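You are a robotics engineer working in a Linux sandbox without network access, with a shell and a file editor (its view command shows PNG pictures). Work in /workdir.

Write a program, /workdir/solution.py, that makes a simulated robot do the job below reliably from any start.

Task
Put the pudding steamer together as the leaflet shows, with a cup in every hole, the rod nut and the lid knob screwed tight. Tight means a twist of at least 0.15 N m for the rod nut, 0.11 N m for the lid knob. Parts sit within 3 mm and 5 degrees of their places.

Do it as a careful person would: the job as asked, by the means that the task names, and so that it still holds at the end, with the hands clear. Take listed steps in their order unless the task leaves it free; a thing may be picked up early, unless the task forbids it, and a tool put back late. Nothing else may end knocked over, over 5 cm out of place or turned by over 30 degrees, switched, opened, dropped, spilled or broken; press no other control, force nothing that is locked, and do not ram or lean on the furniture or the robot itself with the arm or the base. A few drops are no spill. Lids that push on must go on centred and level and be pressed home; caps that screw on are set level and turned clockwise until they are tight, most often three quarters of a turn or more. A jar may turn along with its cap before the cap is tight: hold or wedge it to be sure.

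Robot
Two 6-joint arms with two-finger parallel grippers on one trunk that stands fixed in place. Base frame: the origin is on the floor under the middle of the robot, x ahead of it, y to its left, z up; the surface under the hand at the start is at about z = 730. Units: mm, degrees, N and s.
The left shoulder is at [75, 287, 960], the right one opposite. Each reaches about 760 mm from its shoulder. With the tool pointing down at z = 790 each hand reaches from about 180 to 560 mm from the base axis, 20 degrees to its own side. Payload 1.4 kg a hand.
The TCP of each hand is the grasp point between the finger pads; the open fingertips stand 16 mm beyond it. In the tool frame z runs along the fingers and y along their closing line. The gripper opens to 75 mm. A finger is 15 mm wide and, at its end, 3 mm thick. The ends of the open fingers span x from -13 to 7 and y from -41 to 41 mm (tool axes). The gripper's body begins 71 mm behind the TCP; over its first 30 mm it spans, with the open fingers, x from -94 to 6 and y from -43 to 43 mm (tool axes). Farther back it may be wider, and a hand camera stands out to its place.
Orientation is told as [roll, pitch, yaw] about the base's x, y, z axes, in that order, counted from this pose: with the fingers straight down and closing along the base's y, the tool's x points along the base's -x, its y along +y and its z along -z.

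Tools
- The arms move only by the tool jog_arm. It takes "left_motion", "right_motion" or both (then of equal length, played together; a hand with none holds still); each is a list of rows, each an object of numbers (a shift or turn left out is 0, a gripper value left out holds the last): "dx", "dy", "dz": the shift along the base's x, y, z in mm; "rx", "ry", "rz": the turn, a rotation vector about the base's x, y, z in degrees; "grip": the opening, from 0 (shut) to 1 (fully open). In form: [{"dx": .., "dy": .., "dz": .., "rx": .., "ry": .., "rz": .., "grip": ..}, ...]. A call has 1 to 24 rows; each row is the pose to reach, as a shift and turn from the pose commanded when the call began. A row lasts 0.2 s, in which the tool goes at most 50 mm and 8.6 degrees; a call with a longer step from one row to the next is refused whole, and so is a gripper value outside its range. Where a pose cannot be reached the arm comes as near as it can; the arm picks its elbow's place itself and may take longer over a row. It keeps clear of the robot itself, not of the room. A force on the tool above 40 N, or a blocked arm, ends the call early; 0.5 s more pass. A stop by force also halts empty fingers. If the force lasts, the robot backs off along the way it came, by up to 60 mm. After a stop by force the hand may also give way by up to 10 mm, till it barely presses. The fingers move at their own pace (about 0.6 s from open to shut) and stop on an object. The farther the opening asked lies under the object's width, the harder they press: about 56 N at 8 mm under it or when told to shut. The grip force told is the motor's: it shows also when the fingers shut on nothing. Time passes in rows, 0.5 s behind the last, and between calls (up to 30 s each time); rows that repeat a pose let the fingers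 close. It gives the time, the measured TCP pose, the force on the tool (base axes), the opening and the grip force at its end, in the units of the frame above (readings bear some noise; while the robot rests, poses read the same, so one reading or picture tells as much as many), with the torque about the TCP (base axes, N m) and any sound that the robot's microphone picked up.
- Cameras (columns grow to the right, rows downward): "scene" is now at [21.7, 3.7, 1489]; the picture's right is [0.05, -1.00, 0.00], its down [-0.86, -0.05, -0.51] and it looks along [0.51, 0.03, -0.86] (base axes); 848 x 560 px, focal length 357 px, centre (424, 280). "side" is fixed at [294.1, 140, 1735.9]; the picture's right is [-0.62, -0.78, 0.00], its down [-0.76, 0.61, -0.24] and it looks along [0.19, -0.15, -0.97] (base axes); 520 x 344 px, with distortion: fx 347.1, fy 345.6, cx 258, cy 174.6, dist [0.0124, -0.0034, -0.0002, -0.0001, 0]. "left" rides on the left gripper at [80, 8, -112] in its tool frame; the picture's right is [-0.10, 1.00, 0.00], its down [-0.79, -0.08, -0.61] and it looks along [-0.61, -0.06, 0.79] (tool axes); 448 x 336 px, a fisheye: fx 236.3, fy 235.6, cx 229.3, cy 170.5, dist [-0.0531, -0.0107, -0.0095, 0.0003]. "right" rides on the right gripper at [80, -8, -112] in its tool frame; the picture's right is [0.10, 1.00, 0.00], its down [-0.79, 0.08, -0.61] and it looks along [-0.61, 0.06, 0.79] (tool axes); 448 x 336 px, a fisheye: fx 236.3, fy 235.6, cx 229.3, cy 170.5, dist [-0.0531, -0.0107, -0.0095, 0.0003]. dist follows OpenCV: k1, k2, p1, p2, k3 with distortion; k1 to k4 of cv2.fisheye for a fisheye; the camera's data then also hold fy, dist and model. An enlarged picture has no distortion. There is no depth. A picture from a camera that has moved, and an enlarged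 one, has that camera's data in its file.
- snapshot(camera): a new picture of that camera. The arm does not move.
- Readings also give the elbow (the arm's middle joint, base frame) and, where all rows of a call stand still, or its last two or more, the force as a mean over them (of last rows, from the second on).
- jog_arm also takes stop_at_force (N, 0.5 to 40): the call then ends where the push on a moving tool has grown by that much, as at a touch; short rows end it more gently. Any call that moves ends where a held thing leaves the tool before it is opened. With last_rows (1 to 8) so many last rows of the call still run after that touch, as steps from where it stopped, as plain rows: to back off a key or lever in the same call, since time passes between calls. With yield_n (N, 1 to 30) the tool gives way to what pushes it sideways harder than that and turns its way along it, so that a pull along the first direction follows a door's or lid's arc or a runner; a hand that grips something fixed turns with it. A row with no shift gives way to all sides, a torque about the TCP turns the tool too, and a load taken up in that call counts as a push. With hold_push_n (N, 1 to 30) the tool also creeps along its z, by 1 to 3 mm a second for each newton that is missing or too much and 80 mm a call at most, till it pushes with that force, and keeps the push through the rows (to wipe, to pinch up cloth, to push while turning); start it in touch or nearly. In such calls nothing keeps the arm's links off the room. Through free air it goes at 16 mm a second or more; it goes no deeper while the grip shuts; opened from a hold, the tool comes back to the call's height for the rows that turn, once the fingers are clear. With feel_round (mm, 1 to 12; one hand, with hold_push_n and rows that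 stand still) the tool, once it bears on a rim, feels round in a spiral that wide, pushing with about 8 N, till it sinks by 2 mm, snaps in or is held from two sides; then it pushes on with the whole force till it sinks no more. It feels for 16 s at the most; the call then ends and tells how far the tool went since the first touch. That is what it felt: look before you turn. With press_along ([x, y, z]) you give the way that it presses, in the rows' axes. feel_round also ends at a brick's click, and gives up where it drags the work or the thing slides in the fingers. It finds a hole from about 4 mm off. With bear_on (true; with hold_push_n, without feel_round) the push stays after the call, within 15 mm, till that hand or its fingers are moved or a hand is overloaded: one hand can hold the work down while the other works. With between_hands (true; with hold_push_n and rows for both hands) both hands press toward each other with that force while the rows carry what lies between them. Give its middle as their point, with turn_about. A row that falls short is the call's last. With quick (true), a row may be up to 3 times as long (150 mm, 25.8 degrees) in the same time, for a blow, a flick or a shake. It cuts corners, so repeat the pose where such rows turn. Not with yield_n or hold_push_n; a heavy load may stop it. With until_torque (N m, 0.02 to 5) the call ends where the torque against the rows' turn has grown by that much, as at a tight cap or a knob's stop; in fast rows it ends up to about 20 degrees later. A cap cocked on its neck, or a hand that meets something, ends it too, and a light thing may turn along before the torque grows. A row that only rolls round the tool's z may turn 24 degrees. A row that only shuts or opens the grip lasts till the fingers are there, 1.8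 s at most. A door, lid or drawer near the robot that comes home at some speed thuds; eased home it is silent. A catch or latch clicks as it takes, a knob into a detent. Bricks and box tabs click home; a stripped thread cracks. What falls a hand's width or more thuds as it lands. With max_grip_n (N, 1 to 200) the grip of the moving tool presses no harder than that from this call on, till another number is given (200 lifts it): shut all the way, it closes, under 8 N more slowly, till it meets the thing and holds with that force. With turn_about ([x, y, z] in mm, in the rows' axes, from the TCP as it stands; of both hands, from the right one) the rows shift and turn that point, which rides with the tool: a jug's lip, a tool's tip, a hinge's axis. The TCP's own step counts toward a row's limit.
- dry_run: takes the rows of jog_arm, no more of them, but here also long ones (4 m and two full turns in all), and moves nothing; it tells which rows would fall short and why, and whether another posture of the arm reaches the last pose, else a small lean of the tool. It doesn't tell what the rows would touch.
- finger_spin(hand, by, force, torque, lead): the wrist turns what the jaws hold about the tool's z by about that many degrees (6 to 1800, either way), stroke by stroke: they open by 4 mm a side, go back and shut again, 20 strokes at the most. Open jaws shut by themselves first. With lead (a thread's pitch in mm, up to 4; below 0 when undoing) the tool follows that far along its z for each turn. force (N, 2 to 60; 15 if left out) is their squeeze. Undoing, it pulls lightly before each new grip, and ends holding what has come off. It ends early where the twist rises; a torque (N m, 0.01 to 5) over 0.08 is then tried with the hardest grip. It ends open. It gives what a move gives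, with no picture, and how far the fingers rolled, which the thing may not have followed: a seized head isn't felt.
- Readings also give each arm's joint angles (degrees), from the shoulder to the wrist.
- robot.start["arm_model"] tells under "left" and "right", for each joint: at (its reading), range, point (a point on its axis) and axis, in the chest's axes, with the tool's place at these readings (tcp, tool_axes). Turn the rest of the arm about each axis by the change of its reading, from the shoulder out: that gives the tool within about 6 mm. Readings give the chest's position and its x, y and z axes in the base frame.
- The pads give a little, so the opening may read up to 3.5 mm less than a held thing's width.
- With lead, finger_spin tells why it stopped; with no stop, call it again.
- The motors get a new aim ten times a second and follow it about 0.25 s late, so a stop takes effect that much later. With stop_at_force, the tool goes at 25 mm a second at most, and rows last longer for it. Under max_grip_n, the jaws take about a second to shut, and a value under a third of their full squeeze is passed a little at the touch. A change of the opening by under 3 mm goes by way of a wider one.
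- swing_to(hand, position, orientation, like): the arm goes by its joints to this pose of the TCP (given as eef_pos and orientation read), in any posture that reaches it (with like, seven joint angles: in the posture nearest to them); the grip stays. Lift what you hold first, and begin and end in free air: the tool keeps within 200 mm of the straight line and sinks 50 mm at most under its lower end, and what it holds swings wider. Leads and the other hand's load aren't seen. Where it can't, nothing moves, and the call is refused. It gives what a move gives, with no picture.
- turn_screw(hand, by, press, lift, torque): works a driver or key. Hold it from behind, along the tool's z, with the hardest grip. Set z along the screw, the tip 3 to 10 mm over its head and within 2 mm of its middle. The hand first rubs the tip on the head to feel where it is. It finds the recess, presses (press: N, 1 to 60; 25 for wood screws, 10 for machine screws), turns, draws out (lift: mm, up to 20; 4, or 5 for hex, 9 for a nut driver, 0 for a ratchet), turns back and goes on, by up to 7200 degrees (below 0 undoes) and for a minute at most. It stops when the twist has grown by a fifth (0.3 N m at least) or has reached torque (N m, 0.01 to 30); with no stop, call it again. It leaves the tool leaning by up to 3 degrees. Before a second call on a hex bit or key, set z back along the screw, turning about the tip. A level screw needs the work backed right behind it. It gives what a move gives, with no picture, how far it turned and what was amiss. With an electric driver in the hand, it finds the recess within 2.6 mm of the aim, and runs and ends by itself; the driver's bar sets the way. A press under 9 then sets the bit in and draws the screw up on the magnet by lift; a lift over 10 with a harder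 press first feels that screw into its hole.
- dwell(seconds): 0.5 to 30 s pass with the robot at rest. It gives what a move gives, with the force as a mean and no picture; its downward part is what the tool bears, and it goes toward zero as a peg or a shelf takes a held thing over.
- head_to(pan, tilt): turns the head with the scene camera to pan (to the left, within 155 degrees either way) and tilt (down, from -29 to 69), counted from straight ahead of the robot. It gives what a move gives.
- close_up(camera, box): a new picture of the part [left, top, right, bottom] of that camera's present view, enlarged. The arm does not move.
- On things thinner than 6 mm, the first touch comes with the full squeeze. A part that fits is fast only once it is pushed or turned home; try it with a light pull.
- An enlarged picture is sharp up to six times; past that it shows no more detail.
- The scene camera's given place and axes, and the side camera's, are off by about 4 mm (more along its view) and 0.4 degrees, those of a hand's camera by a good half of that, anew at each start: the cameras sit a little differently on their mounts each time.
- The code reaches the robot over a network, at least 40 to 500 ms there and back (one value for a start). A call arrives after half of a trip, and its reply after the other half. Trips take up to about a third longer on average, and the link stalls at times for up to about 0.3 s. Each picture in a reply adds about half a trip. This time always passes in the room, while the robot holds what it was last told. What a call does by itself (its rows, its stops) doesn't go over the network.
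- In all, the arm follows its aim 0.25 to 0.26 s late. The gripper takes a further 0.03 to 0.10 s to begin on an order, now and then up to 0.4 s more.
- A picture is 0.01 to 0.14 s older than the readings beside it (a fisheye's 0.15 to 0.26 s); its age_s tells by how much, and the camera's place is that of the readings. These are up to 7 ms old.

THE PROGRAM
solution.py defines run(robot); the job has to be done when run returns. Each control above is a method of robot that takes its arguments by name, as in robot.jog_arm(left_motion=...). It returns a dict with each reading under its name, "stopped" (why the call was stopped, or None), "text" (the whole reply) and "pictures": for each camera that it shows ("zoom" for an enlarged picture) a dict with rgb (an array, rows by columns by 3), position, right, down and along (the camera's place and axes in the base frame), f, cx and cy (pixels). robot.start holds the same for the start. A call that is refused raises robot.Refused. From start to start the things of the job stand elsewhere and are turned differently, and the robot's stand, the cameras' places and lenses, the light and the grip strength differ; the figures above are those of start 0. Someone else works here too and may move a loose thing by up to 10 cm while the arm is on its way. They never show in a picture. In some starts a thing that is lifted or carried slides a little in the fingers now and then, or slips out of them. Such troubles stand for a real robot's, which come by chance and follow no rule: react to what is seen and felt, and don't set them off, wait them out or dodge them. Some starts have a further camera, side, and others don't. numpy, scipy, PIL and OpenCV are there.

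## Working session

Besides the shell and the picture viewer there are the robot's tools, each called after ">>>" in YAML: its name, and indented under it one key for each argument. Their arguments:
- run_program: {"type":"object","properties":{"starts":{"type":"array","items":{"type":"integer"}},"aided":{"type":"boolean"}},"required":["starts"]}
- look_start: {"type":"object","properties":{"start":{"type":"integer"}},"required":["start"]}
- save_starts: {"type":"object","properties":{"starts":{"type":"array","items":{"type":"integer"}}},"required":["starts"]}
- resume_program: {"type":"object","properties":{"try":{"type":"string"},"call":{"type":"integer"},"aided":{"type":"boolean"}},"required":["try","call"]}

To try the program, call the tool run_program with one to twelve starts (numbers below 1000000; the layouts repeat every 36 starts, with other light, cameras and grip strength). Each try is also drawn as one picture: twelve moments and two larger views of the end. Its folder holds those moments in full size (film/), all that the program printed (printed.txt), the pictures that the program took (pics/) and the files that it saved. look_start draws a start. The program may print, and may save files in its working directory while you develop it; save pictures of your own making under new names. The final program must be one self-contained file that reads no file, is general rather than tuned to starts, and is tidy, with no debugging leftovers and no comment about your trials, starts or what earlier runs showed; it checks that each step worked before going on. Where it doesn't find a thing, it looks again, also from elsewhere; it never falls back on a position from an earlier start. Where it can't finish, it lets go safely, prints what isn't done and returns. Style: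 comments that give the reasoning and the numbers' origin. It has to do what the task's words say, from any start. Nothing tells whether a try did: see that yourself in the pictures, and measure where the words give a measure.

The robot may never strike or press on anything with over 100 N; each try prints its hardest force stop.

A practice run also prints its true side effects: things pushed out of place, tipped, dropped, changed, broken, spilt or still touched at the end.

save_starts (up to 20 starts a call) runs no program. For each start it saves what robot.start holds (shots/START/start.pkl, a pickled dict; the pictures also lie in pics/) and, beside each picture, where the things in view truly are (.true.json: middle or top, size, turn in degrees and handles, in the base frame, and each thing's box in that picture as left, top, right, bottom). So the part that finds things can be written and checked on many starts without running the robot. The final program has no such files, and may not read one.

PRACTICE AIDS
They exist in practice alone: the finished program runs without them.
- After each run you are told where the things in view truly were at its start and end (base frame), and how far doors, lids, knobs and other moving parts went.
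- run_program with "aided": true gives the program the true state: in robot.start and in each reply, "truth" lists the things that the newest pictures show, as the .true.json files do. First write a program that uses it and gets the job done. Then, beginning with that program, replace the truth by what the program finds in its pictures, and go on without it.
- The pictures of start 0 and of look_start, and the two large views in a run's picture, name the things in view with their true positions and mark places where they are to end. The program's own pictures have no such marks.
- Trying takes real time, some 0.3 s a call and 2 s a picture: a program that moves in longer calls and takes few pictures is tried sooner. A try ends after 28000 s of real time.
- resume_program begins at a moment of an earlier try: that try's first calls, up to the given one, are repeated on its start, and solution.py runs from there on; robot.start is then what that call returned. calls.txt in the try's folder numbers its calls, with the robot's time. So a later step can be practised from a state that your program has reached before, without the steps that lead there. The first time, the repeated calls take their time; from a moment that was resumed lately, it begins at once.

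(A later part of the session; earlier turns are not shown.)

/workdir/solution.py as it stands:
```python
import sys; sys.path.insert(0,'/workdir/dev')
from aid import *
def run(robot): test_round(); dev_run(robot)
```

>>> run_program:
  starts: [3,15,16,11]
  aided: true

```text
start 3: the program ran to its end; ended at 809 s after 533 calls; force stops 0; side effects: none; picture: runs/032_start3/film.png
truly, at the start (base frame, mm): steamer pan middle [490.0, -70.0, 765.0], turned -90.0 degrees; footed tier middle [298.0, -94.0, 788.0], turned 26.0 degrees; spacer tube middle [229.0, 94.0, 750.0], turned 30.0 degrees; flat tier middle [531.0, -287.0, 750.0], turned -120.0 degrees; pudding cup middle [219.0, 228.0, 751.0], turned 142.0 degrees; pudding cup middle [285.0, 164.0, 758.0], turned -13.0 degrees; pudding cup middle [282.0, 51.0, 758.0], turned 90.0 degrees; pudding cup middle [363.0, 213.0, 758.0], turned 90.0 degrees; pudding cup middle [363.0, 132.0, 758.0], turned 90.0 degrees; pudding cup middle [363.0, 51.0, 758.0], turned 90.0 degrees; domed lid middle [495.0, 152.0, 791.0], turned 90.0 degrees; rod nut middle [222.0, -222.0, 739.0], turned -48.0 degrees; lid knob middle [382.0, -329.0, 756.0], turned -135.0 degrees; steamer board middle [415.0, -70.0, 741.0], turned -90.0 degrees; folded maroon t-shirt middle [435.0, -523.0, 761.0], turned -89.0 degrees; folded grey t-shirt middle [443.0, -518.0, 740.0], turned -91.0 degrees
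truly, at the end (base frame, mm): steamer pan middle [490.0, -70.0, 765.0], turned -90.0 degrees; footed tier middle [490.0, -69.0, 791.0], turned 14.0 degrees; spacer tube middle [490.0, -70.0, 790.0], turned -38.0 degrees; flat tier middle [490.0, -70.0, 819.0], turned -106.0 degrees; pudding cup middle [219.0, 228.0, 751.0], turned 142.0 degrees; pudding cup middle [461.0, -98.0, 809.0], turned -45.0 degrees; pudding cup middle [530.0, -80.0, 766.0], turned 44.0 degrees; pudding cup middle [482.0, -30.0, 766.0], turned 56.0 degrees; pudding cup middle [481.0, -31.0, 809.0], turned 80.0 degrees; pudding cup middle [462.0, -97.0, 766.0], turned 33.0 degrees; domed lid middle [495.0, 152.0, 791.0], turned 90.0 degrees; rod nut middle [222.0, -222.0, 739.0], turned -48.0 degrees; lid knob middle [382.0, -329.0, 756.0], turned -135.0 degrees; green t-shirt middle [385.0, 391.0, 760.0], its own corners (two of the hem, then the upper outer ends) [[406.0, 436.0, 736.0], [372.0, 384.0, 761.0], [475.0, 479.0, 736.0], [303.0, 421.0, 735.0]], the middle of its top edge [483.0, 310.0, 737.0], 20% lying open; folded maroon t-shirt middle [435.0, -523.0, 761.0], turned -89.0 degrees; folded grey t-shirt middle [443.0, -518.0, 740.0], turned -91.0 degrees
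Setback: the cup is not where it was expected: 0% of its edges are seen.
Setback: the left hand's camera does not show what was expected.
Setback: the left hand's camera does not show what was expected.
Setback: the left hand's camera does not show what was expected.
Setback: the cup is not where it was expected: 0% of its edges are seen.
Setback: the left hand's camera does not show what was expected.
Setback: the cup is not where it was expected: 0% of its edges are seen.
Setback: the left hand's camera does not show what was expected.
Setback: the cup is not where it was expected: 0% of its edges are seen.
Setback: the left hand's camera does not show what was expected.
Setback: the fingers came to rest 27 mm from their place on the cup.
Setback: the left hand's camera does not show what was expected.
Setback: the fingers came to rest 28 mm from their place on the cup.
Not done: cup, nut, lid, knob.

start 15: the program ran to its end; ended at 1598 s after 936 calls; force stops 0; side effects: none; picture: runs/032_start15/film.png
truly, at the start (base frame, mm): steamer pan middle [577.0, -65.0, 765.0], turned -89.0 degrees; footed tier middle [410.0, -57.0, 788.0], turned -89.0 degrees; spacer tube middle [463.0, -230.0, 762.0], turned 35.0 degrees; flat tier middle [580.0, -287.0, 750.0], turned -89.0 degrees; pudding cup middle [365.0, 215.0, 758.0], turned 91.0 degrees; pudding cup middle [366.0, 134.0, 758.0], turned 91.0 degrees; pudding cup middle [367.0, 53.0, 758.0], turned 91.0 degrees; pudding cup middle [446.0, 216.0, 758.0], turned 91.0 degrees; pudding cup middle [447.0, 135.0, 758.0], turned 91.0 degrees; pudding cup middle [448.0, 54.0, 758.0], turned 91.0 degrees; domed lid middle [579.0, 157.0, 791.0], turned 91.0 degrees; rod nut middle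 [404.0, -334.0, 751.0], turned -121.0 degrees; lid knob middle [320.0, -212.0, 745.0], turned -115.0 degrees; green t-shirt middle [436.0, 390.0, 760.0], its own corners (two of the hem, then the upper outer ends) [[457.0, 435.0, 736.0], [423.0, 383.0, 761.0], [525.0, 479.0, 736.0], [353.0, 420.0, 735.0]], the middle of its top edge [533.0, 310.0, 737.0], 20% lying open; steamer board middle [502.0, -66.0, 741.0], turned -89.0 degrees; wash tray middle [562.0, 390.0, 755.0], turned -90.0 degrees
truly, at the end (base frame, mm): steamer pan middle [513.0, -75.0, 765.0], turned -92.0 degrees; footed tier middle [512.0, -74.0, 791.0], turned -91.0 degrees; spacer tube middle [512.0, -74.0, 790.0], turned 16.0 degrees; flat tier middle [512.0, -74.0, 818.0], turned -89.0 degrees; pudding cup middle [493.0, -39.0, 766.0], turned 35.0 degrees; pudding cup middle [492.0, -40.0, 809.0], turned 47.0 degrees; pudding cup middle [554.0, -75.0, 766.0], turned -14.0 degrees; pudding cup middle [553.0, -75.0, 809.0], turned 54.0 degrees; pudding cup middle [493.0, -110.0, 809.0], turned 37.0 degrees; pudding cup middle [491.0, -109.0, 766.0], turned 81.0 degrees; domed lid middle [514.0, -75.0, 825.0], turned 81.0 degrees; lid knob middle [514.0, -75.0, 878.0], turned -76.0 degrees; green t-shirt middle [436.0, 390.0, 760.0], its own corners (two of the hem, then the upper outer ends) [[457.0, 435.0, 736.0], [423.0, 383.0, 761.0], [525.0, 479.0, 736.0], [353.0, 420.0, 735.0]], the middle of its top edge [533.0, 310.0, 737.0], 20% lying open; folded maroon t-shirt middle [485.0, -523.0, 761.0], turned -89.0 degrees; folded grey t-shirt middle [493.0, -518.0, 740.0], turned -91.0 degrees; wash tray middle [562.0, 390.0, 755.0], turned -90.0 degrees
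Setback: the right arm stopped: stopped in row 9 (right hand): the held thing left the tool; the commanded pose is now the measured one.
Setback: the right arm stopped: stopped in row 10 (right hand): the held thing left the tool; the commanded pose is now the measured one.
Setback: the left arm stopped: stopped in row 7 (left hand): the held thing left the tool; the commanded pose is now the measured one.
The steamer is put together.

start 16: the program ran to its end; ended at 1573 s after 905 calls; force stops 0; side effects: none; picture: runs/032_start16/film.png
truly, at the start (base frame, mm): steamer pan middle [659.0, -45.0, 765.0], turned 86.0 degrees; footed tier middle [473.0, -60.0, 788.0], turned -90.0 degrees; spacer tube middle [370.0, -257.0, 750.0], turned 163.0 degrees; flat tier middle [637.0, -252.0, 750.0], turned -91.0 degrees; pudding cup middle [377.0, 204.0, 751.0], turned -60.0 degrees; pudding cup middle [432.0, 132.0, 758.0], turned 90.0 degrees; pudding cup middle [368.0, 56.0, 751.0], turned 77.0 degrees; pudding cup middle [513.0, 213.0, 758.0], turned 90.0 degrees; pudding cup middle [513.0, 132.0, 758.0], turned 90.0 degrees; pudding cup middle [513.0, 51.0, 758.0], turned 90.0 degrees; domed lid middle [655.0, 160.0, 791.0], turned 92.0 degrees; rod nut middle [377.0, -112.0, 739.0], turned 165.0 degrees; lid knob middle [523.0, -304.0, 756.0], turned -14.0 degrees; green t-shirt middle [536.0, 390.0, 760.0], its own corners (two of the hem, then the upper outer ends) [[557.0, 435.0, 736.0], [523.0, 383.0, 761.0], [625.0, 479.0, 736.0], [453.0, 420.0, 735.0]], the middle of its top edge [633.0, 310.0, 737.0], 20% lying open; steamer board middle [565.0, -70.0, 741.0], turned -90.0 degrees; wash tray middle [662.0, 390.0, 755.0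], turned -90.0 degrees
truly, at the end (base frame, mm): steamer pan middle [501.0, -108.0, 765.0], turned 83.0 degrees; footed tier middle [502.0, -107.0, 791.0], turned -159.0 degrees; spacer tube middle [502.0, -107.0, 790.0], turned 118.0 degrees; flat tier middle [502.0, -108.0, 818.0], turned -156.0 degrees; pudding cup middle [518.0, -146.0, 766.0], turned -149.0 degrees; pudding cup middle [529.0, -76.0, 766.0], turned 12.0 degrees; pudding cup middle [520.0, -146.0, 809.0], turned -46.0 degrees; pudding cup middle [526.0, -75.0, 809.0], turned 10.0 degrees; pudding cup middle [463.0, -104.0, 809.0], turned -4.0 degrees; pudding cup middle [462.0, -101.0, 766.0], turned 12.0 degrees; domed lid middle [501.0, -109.0, 825.0], turned 33.0 degrees; rod nut middle [502.0, -107.0, 836.0], turned 148.0 degrees; lid knob middle [501.0, -109.0, 878.0], turned 27.0 degrees; green t-shirt middle [536.0, 390.0, 760.0], its own corners (two of the hem, then the upper outer ends) [[557.0, 435.0, 736.0], [523.0, 383.0, 761.0], [625.0, 479.0, 736.0], [453.0, 420.0, 735.0]], the middle of its top edge [633.0, 310.0, 737.0], 20% lying open; folded maroon t-shirt middle [585.0, -523.0, 761.0], turned -89.0 degrees; folded grey t-shirt middle [593.0, -518.0, 740.0], turned -91.0 degrees
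The steamer is put together.

start 11: the program ran to its end; ended at 941 s after 583 calls; force stops 0; side effects: pudding cup is still touched; picture: runs/032_start11/film.png
truly, at the start (base frame, mm): steamer pan middle [680.0, -17.0, 765.0], turned -91.0 degrees; footed tier middle [513.0, -4.0, 788.0], turned -91.0 degrees; spacer tube middle [504.0, -120.0, 762.0], turned 40.0 degrees; flat tier middle [676.0, -239.0, 750.0], turned -91.0 degrees; pudding cup middle [476.0, 269.0, 758.0], turned 89.0 degrees; pudding cup middle [475.0, 188.0, 758.0], turned 89.0 degrees; pudding cup middle [483.0, 112.0, 758.0], turned 146.0 degrees; pudding cup middle [557.0, 268.0, 758.0], turned 89.0 degrees; pudding cup middle [556.0, 187.0, 758.0], turned 89.0 degrees; pudding cup middle [555.0, 106.0, 758.0], turned 89.0 degrees; domed lid middle [688.0, 205.0, 791.0], turned 89.0 degrees; rod nut middle [445.0, -116.0, 751.0], turned 146.0 degrees; lid knob middle [438.0, -258.0, 756.0], turned -14.0 degrees; green t-shirt middle [586.0, 440.0, 760.0], its own corners (two of the hem, then the upper outer ends) [[607.0, 485.0, 736.0], [573.0, 433.0, 761.0], [675.0, 529.0, 736.0], [503.0, 470.0, 735.0]], the middle of its top edge [683.0, 360.0, 737.0], 20% lying open; steamer board middle [605.0, -16.0, 741.0], turned -91.0 degrees; folded maroon t-shirt middle [635.0, -473.0, 761.0], turned -89.0 degrees
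truly, at the end (base frame, mm): steamer pan middle [499.0, 67.0, 765.0], turned -95.0 degrees; footed tier middle [496.0, 66.0, 791.0], turned -105.0 degrees; spacer tube middle [504.0, -120.0, 762.0], turned 40.0 degrees; flat tier middle [676.0, -239.0, 750.0], turned -91.0 degrees; pudding cup middle [485.0, 105.0, 766.0], turned 47.0 degrees; pudding cup middle [493.0, -303.0, 764.0], turned 107.0 degrees; pudding cup middle [533.0, 55.0, 766.0], turned 111.0 degrees; pudding cup middle [557.0, 268.0, 758.0], turned 89.0 degrees; pudding cup middle [558.0, 188.0, 758.0], turned 87.0 degrees; pudding cup middle [465.0, 35.0, 766.0], turned 75.0 degrees; domed lid middle [688.0, 205.0, 791.0], turned 89.0 degrees; rod nut middle [445.0, -116.0, 751.0], turned 146.0 degrees; lid knob middle [439.0, -258.0, 756.0], turned -14.0 degrees; folded maroon t-shirt middle [635.0, -473.0, 761.0], turned -89.0 degrees; folded grey t-shirt middle [643.0, -468.0, 740.0], turned -91.0 degrees; steamer board middle [605.0, -16.0, 741.0], turned -91.0 degrees
Setback: the cup sits 4 mm off its seat and leans by 2 degrees.
Setback: the cup is not where it was expected: 30% of its edges are seen.
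Setback: the footed tier is not where it was expected: 37% of its edges are seen.
Setback: the footed tier is not where it was expected: 40% of its edges are seen.
Setback: the footed tier is not where it was expected: 38% of its edges are seen.
Setback: the footed tier is not where it was expected: 27% of its edges are seen.
Setback: the footed tier is not where it was expected: 39% of its edges are seen.
Setback: the footed tier is not where it was expected: 29% of its edges are seen.
Setback: the footed tier is not where it was expected: 35% of its edges are seen.
Setback: the footed tier is not where it was expected: 34% of its edges are seen.
Setback: the footed tier is not where it was expected: 31% of its edges are seen.
Setback: the right hand is held up 15 mm from its goal.
The right hand is not clear: the right hand is held up 33 mm from its goal.
Not done: cup, tube, flat tier, cup, cup, cup, nut, lid, knob.
```

```bash
cd /workdir/runs; for s in 3 15 16 11; do grep -E 'ROUND found' 032_start$s/log.txt | sed 's/\[[-0-9. ]*\]l/ l/g' | cut -c1-260; done; L=032_start3/log.txt; n=$(grep -m1 TROUBLE $L | awk '{print $1}'); awk -v a=$((n-8)) -v b=$((n+30)) '$1>=a && $1<=b' $L | cut -c1-210
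```

```text
  75 ROUND found cup l0 e[0.0 2.1 -0.4]t0; nut l0 e[-0.9 1.7 -0.1]t0; knob l0 e[-1.4 -0.3 -0.4]t0; tube l0 e[0.2 2.9 0.0]t0 missing ['cup'] 203.52
  55 ROUND found nut l0 e[0.4 -8.5 -0.1]t0; cup l0 e[-0.0 -4.7 -0.4]t0; cup l0 e[-0.2 -4.6 -0.4]t0; tube l0 e[0.1 -7.8 0.0]t0 missing ['knob'] 160.23
  56 ROUND found nut l0 e[1.3 -10.3 -0.1]t0; cup l70 e[1.9 -9.9 0.7]t70; cup l24 e[0.9 -10.9 -0.0]t24; tube l0 e[1.6 -11.6 0.0]t0; knob l0 e[1.6 -11.4 -0.4]t0 missing [] 143.55
  53 ROUND found cup l0 e[1.6 -1.0 -0.4]t0; cup l0 e[0.8 -0.2 -0.4]t0; nut l0 e[4.3 0.4 -0.1]t0; tube l0 e[4.6 1.2 0.0]t0; knob l0 e[3.3 0.3 -0.4]t0 missing [] 111.67
 156   slide= lower [478.1 -25.2 790.9] miss [0.5 -0.5 2.0 -0.3 -0.0 0.1] F [-0.4 0.8 1.6] Tz 0.03 w 47.50
 157   grip= 58 F [-0.5 0.8 0.2] Tz -0.03 w 58.10
 158   slide= let_go [477.8 -25.5 831.0] miss [-1.0 1.8 -2.1 0.3 0.4 -0.1] F [-0.7 0.2 -0.8] Tz 0.01 w 58.10
 160   * 0160_043_locate cam [-0.1 -0.0 -0.1 0.0 0.2 0.1] boar:37:0.86 lid:31:1.00 pan:130:0.66 flat:63:0.62 nut:20:0.75 knob:96:0.61 foot:269:0.80 cup:96:0.68 cup:206:0.72
 160   look_at= cup[481.2 -29.0 766.2]l0 e[-0.8 2.0 0.2]t0
 160 put= pan[489.6 -68.1 764.6]l0 e[-0.4 1.9 -0.4]t0; cup[480.9 -28.5 765.9]l0 e[-1.1 2.5 -0.1]t0
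 160 ===== seat 3 cup clock 320 real 375
 160 centre_tiers 2.40 [-0.9 0.2 0.0 0.0 0.0 0.0]
 160 pick cup [363.6 53.0 757.6] lean 0.00 r5/0 cost 7.45
 161   travel= l-0/-39 [270.0 470.0 990.0] miss [0.4 1.3 0.0 -0.1 -0.0 0.1]
 162   travel= r5/0 [363.7 53.1 810.4] miss [-1.9 2.8 0.7 0.5 0.0 0.0]
 164   * 0164_044_locate cam [-0.2 -0.2 0.6 -0.1 0.0 -0.1] boar:23:1.00 lid:28:0.75 pan:83:0.82 cup:118:0.75 cup:236:0.00 cup:72:0.69 cup:105:0.67 tube:88:0.69 foot:130:0.82 cup:50:0.68 cup:96:0.56 cup[1.4 -0.9
 164   !! TROUBLE in look_at the cup is not where it was expected: 0% of its edges are seen
 164 ===== take_stock clock 334 real 386
 165 slide= loosen [361.7 55.5 811.4] miss [-0.9 1.5 -0.2 0.2 0.1 0.0] F [0.5 0.4 -0.1] Tz -0.01 w 65.60
 166 grip= 65.60 F [-0.8 -1.0 0.8] Tz 0.02 w 65.60
 167 travel= r-0/39 [270.0 -470.0 990.0] miss [-0.7 1.7 0.9 -0.2 0.1 0.1]
 167 survey
 174   * 0174_045_head_picture cam [0.0 0.0 0.0 0.0 0.0 0.0] boar:128:0.90
 174   * 0174_046_follow_stack cam [0.0 0.0 0.0 0.0 0.0 0.0] pan:170:0.81 foot:255:0.80 cup:96:0.77 cup:107:0.72 foot[0.9 -0.5 0.0 0.0 0.0 -0.0] cup[0.9 -0.5 0.0 0.0 0.0 -0.0] cup[1.0 -0.5 0.0 0.0 0.0 -0.0]
 174   * 0174_047_follow_stack cam [0.0 0.0 0.0 0.0 0.0 0.0] pan:169:0.80 foot:256:0.86 cup:97:0.86 cup:108:0.82 foot[1.0 -0.5 0.0 0.0 0.0 -0.1] cup[1.0 -0.5 0.0 0.0 0.0 -0.1] cup[1.1 -0.5 0.0 0.0 0.0 -0.1]
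 174 survey= pan[490.1 -68.4 764.6]l0 e[0.1 1.6 -0.4]t0; foot[491.5 -68.8 791.1]l0 e[0.5 1.2 0.1]t0; cup[530.8 -80.5 765.9]l0 e[-0.2 1.5 -0.1]t0; cup[482.0 -29.0 765.9]l0 e[-0.0 2.0 -0.1]t0; lid[496.9 154.0 790
 174 ===== seat 3 cup clock 343 real 397
 174 centre_tiers 2.40 [-1.3 0.5 0.0 0.0 0.0 0.0]
 174 pick cup [302.5 82.3 757.8] lean 0.57 r5/30 cost 9.68
 175   travel= r5/30 [302.0 82.4 810.5] miss [-2.4 2.6 -0.4 0.4 0.2 -0.1]
 177   * 0177_048_locate cam [-0.2 -0.8 0.5 -0.0 -0.0 -0.1] boar:20:1.00 pan:10:0.90 lid:93:0.81 cup:121:0.71 cup:63:0.68 tube:88:0.72 cup:232:0.83
 177   look_at= cup[301.9 82.4 757.8]l1 e[-0.1 2.4 -0.2]t0
 179   land= approach miss [-0.4 1.2 1.4 0.4 0.1 0.3] F [-0.2 -0.3 0.1] Tz 0.01 w 65.60
 180   slide= sink [301.7 82.6 782.2] miss [0.2 0.9 0.9 0.3 0.1 0.2] F [-0.8 0.2 -0.4] Tz -0.01 w 65.60
 182   * 0182_049_locate cam [-1.0 0.4 0.1 -0.0 0.0 -0.0] lid:63:0.83 cup:109:0.65 cup:36:0.36 tube:88:0.73 cup:226:0.83
 182   look_at= cup[301.9 82.1 757.8]l1 e[-0.1 2.1 -0.2]t0
 183   grip= 0 15 F [-0.1 0.3 0.2] Tz -0.02 w 48.20
 184   slide= pick [301.3 83.8 818.4] miss [0.8 0.2 -0.9 -0.1 0.4 0.1] F [0.2 1.0 -0.4] Tz -0.01 w 48.20
 186   * 0186_050_inspect_held cup:218:0.84 cup[0.5 0.1 -0.6 -0.8 0.1 0.0]
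 186 put cup [461.7 -97.0 750.3]
 188   travel= r5/-0 [463.5 -95.6 847.9] miss [0.0 0.5 0.7 -0.1 -0.2 -0.1]
 189   land= put miss [0.4 -0.1 0.4 0.0 -0.0 -0.0] F [-0.7 -0.9 -0.8] Tz 0.00 w 48.20
 191   * 0191_051_inspect_held cup:216:0.82
 191   * 0191_052_locate cam [0.1 0.0 -0.1 0.2 -0.1 0.1] boar:17:0.94 pan:151:0.66 foot:271:0.90 cup:40:0.82 cup:63:0.68 lid:67:0.79 flat:261:0.90 cup:114:0.68
 192   land= put miss [0.3 -0.0 0.6 0.1 0.0 0.1] F [0.2 -0.2 -0.4] Tz -0.01 w 48.20
 194   * 0194_053_inspect_held cup:216:0.79
 194   * 0194_054_locate cam [-0.2 0.1 0.1 -0.0 -0.0 0.0] boar:15:0.87 pan:134:0.63 foot:214:0.83 cup:73:0.70 cup:59:0.80 lid:38:0.92 flat:237:0.91 cup:94:0.76
 194   pass_gate 20 2 False
```

```bash
cd /workdir/runs; L=032_start11/log.txt; grep -E '=====|TROUBLE|!!|pull_pan' $L | cut -c1-130 | head -16; n=$(grep -m1 TROUBLE $L | awk '{print $1}'); awk -v a=$((n-14)) -v b=$((n+22)) '$1>=a && $1<=b' $L | cut -c1-330
```

```text
   0 ===== take_stock clock 0 real 0
  53 ===== seat 0 footed tier clock 120 real 166
  85 ===== seat 1 cup clock 161 real 203
  85 pull_pan [-110.0 -20.0 0.0]
  97   slide= pull_pan [565.1 -36.1 825.4] miss [2.0 -1.2 -0.5 0.3 -0.5 -0.2] F [1.8 0.3 1.0] Tz 0.03 w 7.10
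  98   slide= pull_pan [567.1 -37.3 824.9] miss [0.6 -0.9 0.4 0.2 -0.1 -0.4] F [-1.2 0.1 0.5] Tz -0.02 w 7.10
 129 ===== seat 2 cup clock 224 real 261
 156 ===== seat 3 cup clock 266 real 296
 191   !! TROUBLE in put the cup sits 4 mm off its seat and leans by 2 degrees
 191 ===== take_stock clock 318 real 353
 199 ===== seat 3 cup clock 326 real 372
 199 pull_pan [-80.0 80.0 0.0]
 208   slide= pull_pan [500.5 45.3 827.6] miss [9.2 -6.8 1.3 -0.8 -1.2 -0.8] F [1.5 -0.6 3.2] Tz 0.07 w 6.80
 209   slide= pull_pan [509.7 38.5 828.9] miss [2.1 -0.4 0.9 -0.3 -0.0 -0.2] F [2.1 1.9 1.0] Tz 0.06 w 6.80
 213 pull_pan [-20.0 10.0 0.0]
 223   slide= pull_pan [495.7 45.8 829.8] miss [5.8 -3.7 1.3 -0.9 -1.3 -0.0] F [1.7 -1.5 0.2] Tz 0.02 w 6.80
 177     land= pass_gate miss [-0.4 -0.1 -2.1 -0.2 0.6 -0.1] F [-0.1 -0.2 0.7] Tz -0.01 w 49.60
 178     slide= pass_gate [542.4 -71.4 796.2] miss [3.4 1.7 6.0 0.4 -0.7 0.0] F [-1.9 -1.4 2.3] Tz -0.01 w 49.60
 179     slide= pass_gate [542.4 -71.4 792.2] miss [5.1 2.7 9.6 0.7 -1.2 0.1] F [-1.6 -0.9 2.6] Tz 0.01 w 49.60
 179   pass_gate= [0.0 0.0 0.0]
 180   slide= lower [542.4 -71.4 784.2] miss [8.9 5.1 16.1 1.4 -2.6 0.1] F [-2.3 -0.9 3.5] Tz 0.01 w 49.60
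 182   slide= lower [542.4 -71.4 784.2] miss [5.6 0.7 5.9 0.5 -0.9 0.1] F [-2.5 -1.2 1.4] Tz -0.05 w 49.60
 183   slide= lower [542.4 -71.4 784.2] miss [5.2 1.6 6.0 0.5 -0.9 0.1] F [0.3 -0.4 2.5] Tz 0.01 w 49.60
 184   slide= lower [542.4 -71.4 784.2] miss [5.2 1.6 6.0 0.5 -0.9 0.1] F [-2.0 -0.9 0.8] Tz 0.04 w 49.60
 185   slide= lower [542.4 -71.4 784.2] miss [5.3 1.6 6.0 0.5 -0.9 0.1] F [-1.0 0.3 0.1] Tz -0.02 w 49.60
 186   slide= lower [542.4 -71.4 784.2] miss [5.3 1.6 6.0 0.5 -0.9 0.2] F [0.4 0.5 0.9] Tz 0.01 w 49.60
 187   slide= let_go [547.8 -69.8 790.2] miss [1.6 0.0 0.7 0.1 0.0 0.3] F [1.1 -0.1 -0.1] Tz -0.04 w 49.60
 188   grip= 58 F [-0.7 -0.2 0.0] Tz -0.04 w 58.30
 189   slide= let_go [549.0 -68.9 830.7] miss [0.2 -0.1 -2.2 -0.1 0.4 0.1] F [-0.1 -0.2 -0.6] Tz 0.00 w 58.30
 191   * 0191_055_locate cam [-1.1 -0.8 0.5 0.0 0.1 0.1] boar:15:1.00 pan:151:0.85 flat:178:0.70 lid:52:0.56 cup:86:0.53 cup:57:0.72 cup:66:0.55 tube:92:0.84 foot:88:0.56 cup:82:0.78 cup:74:0.74 cup:50:0.80 pan[2.8 0.8 0.0 0.0 0.0 -0.2] foot[5.4 1.1 0.0 0.0 0.0 -0.5] cup[5.3 0.8 0.0 0.0 0.0 -0.5]
 191   look_at= cup[551.8 -68.7 767.2]l2 e[-4.2 -2.7 1.2]t0
 191   !! TROUBLE in put the cup sits 4 mm off its seat and leans by 2 degrees
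 191 ===== take_stock clock 318 real 353
 192 slide= loosen [548.1 -69.8 828.8] miss [0.1 0.2 -0.2 -0.1 0.1 0.2] F [-0.4 -0.4 0.2] Tz -0.03 w 58.30
 193 grip= 58.30 F [-0.2 0.3 -0.5] Tz 0.02 w 58.30
 194 travel= r-0/39 [270.0 -470.0 990.0] miss [-1.4 -0.2 -0.5 0.2 0.3 -0.2]
 194 survey
 199   * 0199_056_head_picture cam [0.0 0.0 0.0 0.0 0.0 0.0] boar:128:0.92 boar[4.0 0.0 0.0 0.0 0.0 -0.2]
 199   * 0199_057_follow_stack cam [0.0 0.0 0.0 0.0 0.0 0.0] pan:168:0.79 foot:237:0.56 cup:94:0.74 cup:105:0.77 pan[4.0 1.3 0.0 0.0 0.0 2.6] foot[2.9 0.6 0.0 0.0 0.0 0.5] cup[2.9 1.0 0.0 0.0 0.0 0.5]
 199   * 0199_058_follow_stack cam [0.0 0.0 0.0 0.0 0.0 0.0] pan:169:0.80 foot:233:0.75 cup:94:0.81 cup:105:0.79 pan[3.4 1.1 0.0 0.0 0.0 2.2] foot[2.8 0.6 0.0 0.0 0.0 0.4] cup[2.9 0.9 0.0 0.0 0.0 0.4]
 199 survey= pan[584.3 -33.3 764.6]l0 e[1.3 0.7 -0.4]t0; foot[584.3 -34.2 791.3]l0 e[3.3 0.8 0.3]t0; cup[624.7 -41.1 766.1]l0 e[1.7 0.9 0.1]t0; cup[570.1 4.3 766.1]l0 e[2.1 1.3 0.1]t0; flat[679.7 -238.2 750.0]l0 e[3.7 0.8 0.0]t0; lid[690.3 206.9 790.0]l0 e[2.3 1.9 -1.0]t0; nut[447.6 -116.1 750.9]l0 e[2.6 -0.1 -0.1]t0; cup[556.7 
 199 ===== seat 3 cup clock 326 real 372
 199 pull_pan [-80.0 80.0 0.0]
 200   travel= r35/0 [580.4 -36.1 873.9] miss [-1.8 1.7 -3.6 0.3 0.6 0.3]
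 202   * 0202_059_locate cam [-0.0 1.1 0.0 -0.0 -0.0 0.0] boar:55:1.00 pan:249:0.76 foot:435:0.74 cup:168:0.76 cup:200:0.82 flat:128:0.97 lid:179:0.92 cup:114:0.54 cup:114:0.82 cup:101:0.55 pan[0.4 1.3 0.0 0.0 0.0 0.4] foot[-0.2 1.4 -0.1 0.0 0.0 -0.3] cup[-0.2 1.1 0.0 0.0 0.0 -0.3]
 202   look_at= foot[584.2 -32.8 791.1]l0 e[3.2 2.2 0.1]t0 over seat [-0.6 -0.8 0.0]
 203   land= approach miss [0.4 0.3 0.3 -0.1 0.1 -0.1] F [0.6 0.0 -0.8] Tz 0.00 w 24.50
 204   slide= sink [580.3 -34.7 828.4] miss [0.0 -0.4 0.2 -0.1 0.2 -0.1] F [0.1 -0.8 0.5] Tz -0.04 w 24.50
 206   * 0206_060_locate cam [0.1 0.2 -0.1 -0.0 0.0 0.0] boar:41:0.85 pan:241:0.80 foot:428:0.73 cup:142:0.75 cup:176:0.85 flat:135:0.96 lid:192:0.86 cup:113:0.56 cup:81:0.84 cup:81:0.54
 206   look_at= foot[584.0 -32.8 791.2]l0 e[3.0 2.2 0.2]t0 over seat [-0.8 -0.9 0.1]
 207   grip= 0 200 F [0.8 -0.7 0.4] Tz 0.00 w 6.80
 208   slide= pull_pan [500.5 45.3 827.6] miss [9.2 -6.8 1.3 -0.8 -1.2 -0.8] F [1.5 -0.6 3.2] Tz 0.07 w 6.80
 209   slide= pull_pan [509.7 38.5 828.9] miss [2.1 -0.4 0.9 -0.3 -0.0 -0.2] F [2.1 1.9 1.0] Tz 0.06 w 6.80
 210   grip= 18.80 F [-0.7 -0.2 0.4] Tz 0.01 w 18.90
 211   slide= leave_stack [511.4 38.3 863.2] miss [0.9 -2.5 -3.6 -0.4 0.4 -0.2] F [0.2 0.5 0.7] Tz -0.02 w 18.90
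 213   * 0213_061_locate cam [-0.2 0.3 -0.5 -0.2 -0.0 -0.1] boar:79:0.97 pan:275:0.78 foot:439:0.73 cup:158:0.71 cup:200:0.82 flat:96:0.97 lid:184:0.91 cup:228:0.68 cup:194:0.74 cup:212:0.67 pan[5.4 -5.3 0.0 0.0 0.0 -1.9] foot[5.0 -4.0 0.0 0.0 0.0 -1.2] cup[4.9 -4.8 0.0 0.0 0.0 -1.2]
 213   see_stack= [1.1 -0.5 0.0 0.0 0.0 0.0] pan[519.3 36.0 764.6]l0 e[1.3 3.0 -0.4]t0; foot[518.2 36.4 791.2]l0 e[3.2 2.4 0.2]t0
 213 pull_pan [-20.0 10.0 0.0]
```

```bash
cd /workdir; ls; wc -l src/*.py; ls runs | tail -12; cat dev/mk.sh; cat dev/aid.py
```

```text
dev
pics
runs
shots
solution.py
src
start0
   116 src/s1_geometry.py
   244 src/s2_parts.py
   226 src/s3_vision.py
   249 src/s4_arm.py
   253 src/s5_survey.py
   233 src/s6_scene.py
   249 src/s7_planner.py
   463 src/s8_hands.py
    92 src/s9_job.py
  2125 total
029_start10
029_start6
029_start8
030_start11
030_start15
030_start16
030_start3
031_start3
032_start11
032_start15
032_start16
032_start3
#!/bin/bash
# mk.sh [folder call [sure]] : development solution.py
cd /workdir
if [ -z "$1" ]; then A=""; else A=",('$1',$2),${3:-True}"; fi
printf "import sys; sys.path.insert(0,'/workdir/dev')\nfrom aid import *\ndef run(robot): dev_run(robot$A)\n" > solution.py
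# development wrappers: logs, pictures of fits, states for resuming. Nothing here changes what the program does.
from lib import *
import lib, functools, traceback
def fmt(w):
    if isinstance(w,np.ndarray): return '['+' '.join('%.1f'%x for x in w.ravel())+']'
    if isinstance(w,(float,np.floating)): return '%.2f'%w
    return str(w)
LOG=open('log.txt','w'); N=[0]; CALLS=[0]; STATE={'truth':None,'clock':0,'depth':0,'t0':time.time()}
def log(*words): LOG.write(f'{CALLS[0]:4d} '+'  '*STATE['depth']+' '.join(map(fmt,words))+'\n'); LOG.flush()
def caller(n=2):
    f=sys._getframe(n)
    while f.f_code.co_filename.endswith('aid.py') or f.f_code.co_name.startswith('<'): f=f.f_back
    return f.f_code.co_name
def note(what,fit):
    N[0]+=1; name=f'{CALLS[0]:04d}_{N[0]:03d}_{what}'
    moved=[f'{p.name[:4]}{fmt(step_between(p.pose,fit.pose_of(p,minor=False)))}' for p in fit.parts if p.name and np.abs(step_between(p.pose,fit.pose_of(p,minor=False))).max()>.8][:3]
    log('*',name,*(['cam',step_between(fit.camera.pose,fit.pose_of(fit.camera))] if what!='inspect_held' else []),*[f'{(p.name or "g")[:4]}:{fit.count(p)}:{fit.support(p):.2f}' for p in fit.parts if fit.count(p)>8],*moved)
    ims=[]
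    for k,v in enumerate(fit.views):
        p=v['picture']; keep=p.rgb; p.rgb=np.uint8(np.clip(keep,0,255)); ims.append(overlay(fit,k,(448 if len(fit.views)>1 or p.height<500 else p.height)/p.height,r=.9)); p.rgb=keep
    if ims: Image.fromarray(np.hstack(ims)).save(name+'.jpg',quality=85)
    al=[fit.camera]+fit.parts+fit.screens
    pickle.dump(dict(what=what,pics=[dict(p.raw,rgb=np.uint8(np.clip(p.raw['rgb'],0,255))) for p in fit.pictures],major=fit.major,cam=fit.camera.pose,camfit=fit.pose_of(fit.camera),parts=[(p.name,p.pose,fit.pose_of(p),p.doubt) for p in fit.parts],screens=[(p.name,p.pose,getattr(p.shape,'half',0)) for p in fit.screens],
        freedoms=[([al.index(b) for b in f.bodies if b in al],f.basis,f.pivot) for f in fit.freedoms],truth=STATE.get('truth')),open(name+'.pkl','wb'))
_refine=Fit.refine
def refine(self,*a,**k):
    r=_refine(self,*a,**k); who=caller()
    if who not in ('adjust','find_turn','find_board','tried'): note(who,self)
    return r
Fit.refine=refine
_pi=Picture.__init__
def pi(self,d): _pi(self,d); self.raw=d
Picture.__init__=pi
_call=Link.call
def call(self,control,**k):
    try: r=_call(self,control,**k)
    except Trouble as e: log('!! refused',e); raise
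    CALLS[0]+=1; STATE['clock']=r.get('clock',STATE['clock'])
    if r.get('truth'): STATE['truth']=r['truth']
    odd=[l for l in r.get('text','').split('\n') if any(w in l.lower() for w in ('sound','hear','left the','slip','out of reach','microph'))]
    if r.get('stopped') or odd: log('!!',control,r.get('stopped'),odd)
    return r
Link.call=call
def true_of(part):
    c=[t for t in STATE['truth'] or [] if NAMES.get(t['name'])==part.name]
    return min(c,key=lambda t:length(part.middle()-t['centre'])) if c else None
def versus(S,parts):
    out=[]
    for p in parts:
        t=true_of(p); out.append(f'{p.name[:4]}{fmt(p.middle())}l{lean_of(p.pose):.0f}'+(f' e{fmt(p.middle()-t["centre"])}t{t["tilt"]:.0f}' if t else ''))
    return '; '.join(out)
def desc(arm,tool): return f"{arm.name[0]}{np.degrees(np.arcsin(np.clip(tool[2,0],-1,1)))*-1:.0f}/{wrap(heading(tool[:3,1])-90-heading(tool[:3,3]-arm.shoulder)):.0f}"
def trace(cls,name,before=None,after=None,static=False):
    f=getattr(cls,name)
    def g(*a,**k):
        if before: log(name,*before(*a,**k)); STATE['depth']+=1
        try: r=f(*a,**k)
        except Trouble as e:
            if not getattr(e,'told',0): log('!! TROUBLE in',name,e); e.told=1
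            raise
        finally: STATE['depth']-=bool(before)
        if after: log(name+'=',*after(r,*a,**k))
        return r
    setattr(cls,name,staticmethod(g) if static else g)
def feel(arm): return ('F',np.array(arm.reading('force')),'Tz',arm.reading('torque')[2],'w',arm.opening())
trace(Arm,'land',None,lambda r,arm,goal,*a,**k:(caller(3),'miss',step_between(goal,arm.pose()),*feel(arm)))
trace(Arm,'slide',None,lambda r,arm,goal,*a,**k:(caller(3),goal[:3,3],'miss',step_between(goal,arm.pose()),*feel(arm)))
trace(Arm,'grip',None,lambda r,arm,*a,**k:(*a,*feel(arm)))
trace(Hands,'travel',None,lambda r,H,arm,goal,*a,**k:(desc(arm,goal),goal[:3,3],'miss',step_between(goal,arm.pose())))
trace(Hands,'pick',lambda H,p,m:(p.name,p.middle(),'lean',lean_of(p.pose),desc(m.arm,p.pose@inverse(m.hold)),'cost',m.cost))
trace(Hands,'put',lambda H,arm,seat:(seat.name,seat.place()),lambda r,H,arm,seat:(versus(H.scene,[H.scene.one('pan'),seat.part]),))
trace(Hands,'set_down',lambda H,m:(desc(m.arm,m.goal@inverse(m.hold)),m.goal[:3,3],lean_of(m.goal)))
trace(Hands,'pass_gate',lambda arm,aim,look,*a:a,lambda r,*a:(r,),static=True)
trace(Hands,'screw',lambda H,seat:(seat.name,))
trace(Hands,'tighten',lambda arm,tool,*a:a,lambda r,*a:r,static=True)
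trace(Hands,'pull_pan',lambda H,pull:(pull,))
trace(Hands,'centre_tiers',lambda H,t:(t,H.tiers_off()))
trace(Hands,'see_stack',None,lambda r,H,*a:(H.tiers_off(),versus(H.scene,H.scene.stack()[:2])))
trace(Hands,'look_at',None,lambda r,H,arm,p,*a:(versus(H.scene,[p]),*[f'over seat {fmt(p.place()-s.place())}' for s in H.scene.seats if s.part is p]))
trace(Hands,'calibrate',lambda H,arm:(arm.name,))
trace(Hands,'put_aside',lambda H,arm:(arm.name,))
trace(Hands,'go_to_view',None,None)
trace(Scene,'survey',lambda S,h:(),lambda r,S,h:(versus(S,S.parts),'MISSING',S.missing(h)))
trace(Scene,'search_stack',lambda S,p,n:(n,))
_follow=Arm.follow
def follow(self,*a,**k):
    r=_follow(self,*a,**k)
    if caller() in ('tighten','screw','put'): log('follow',caller(),'press',k.get('press',0),'miss',self.miss(),*feel(self))
    return r
Arm.follow=follow
class Pk(pickle.Pickler):
    def persistent_id(s,o):
        if isinstance(o,Link): return 'link'
        if isinstance(o,Shape): return 'shape:'+next(n for n,x in SHAPES.items() if x is o)
class Up(pickle.Unpickler):
    def persistent_load(s,i): return s.link if i=='link' else SHAPES[i[6:]]
def checkpoint(job,what):
    log(f'===== {what} clock {STATE["clock"]:.0f} real {time.time()-STATE["t0"]:.0f}'); Pk(open(f'state_{CALLS[0]}.pkl','wb')).dump(job)
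_step=Job.step
def step(self,seat): checkpoint(self,f'seat {self.scene.seats.index(seat)} {seat.name}'); return _step(self,seat)
Job.step=step
_stock=Job.take_stock
def take_stock(self,*a,**k): checkpoint(self,'take_stock'); return _stock(self,*a,**k)
Job.take_stock=take_stock
def restore(folder,call,robot=None,link=None):
    u=Up(open(f'/workdir/runs/{folder}/state_{call}.pkl','rb')); u.link=link or Link(robot); CALLS[0]=call; job=u.load()
    job.hands.planner.__dict__.setdefault('failures',[]); job.hands.planner.__dict__.setdefault('attempt',None); job.scene.__dict__.setdefault('clutter',KDTree(np.zeros((0,2)))); return job
def dev_run(robot,resume=None,sure=True):
    try:
        if resume:
            job=restore(*resume,robot)
            job.sure=sure
        else: job=Job(robot)
        job.run()
    except Exception: log(traceback.format_exc()); raise
    finally: log(f'===== end clock {STATE["clock"]:.0f} real {time.time()-STATE["t0"]:.0f}')
def test_round():
    """once: forget the small parts and find them again from the hands"""
    f=Hands.look_round
    def g(self):
        Hands.look_round=f; keep=list(self.scene.parts)
        gone=[p for p in keep if p.name in ('nut','knob','tube')]+sorted([p for p in keep if p.name=='cup'],key=lambda p:-p.place()[0]-500*(lean_of(p.pose)>10))[:2]
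        self.scene.parts=[p for p in keep if p not in gone]; t=time.time(); log('ROUND gone',versus(self.scene,gone))
        f(self); log('ROUND found',versus(self.scene,[p for p in self.scene.parts if p not in keep]),'missing',self.scene.missing(),time.time()-t)
        self.scene.parts=keep
    Hands.look_round=g
    _s=Survey.search
    def search(self,wanted,*a):
        r=_s(self,wanted,*a)
        if self.screens:
            log('  round:',versus(self.scene,r)); pickle.dump((self.picture.raw,self.camera.pose,self.screens[0].pose,self.scene.board.pose,[(p.name,p.pose) for p in self.known if p not in r],wanted),open(f'round_{CALLS[0]}.pkl','wb'))
        return r
    Survey.search=search
```

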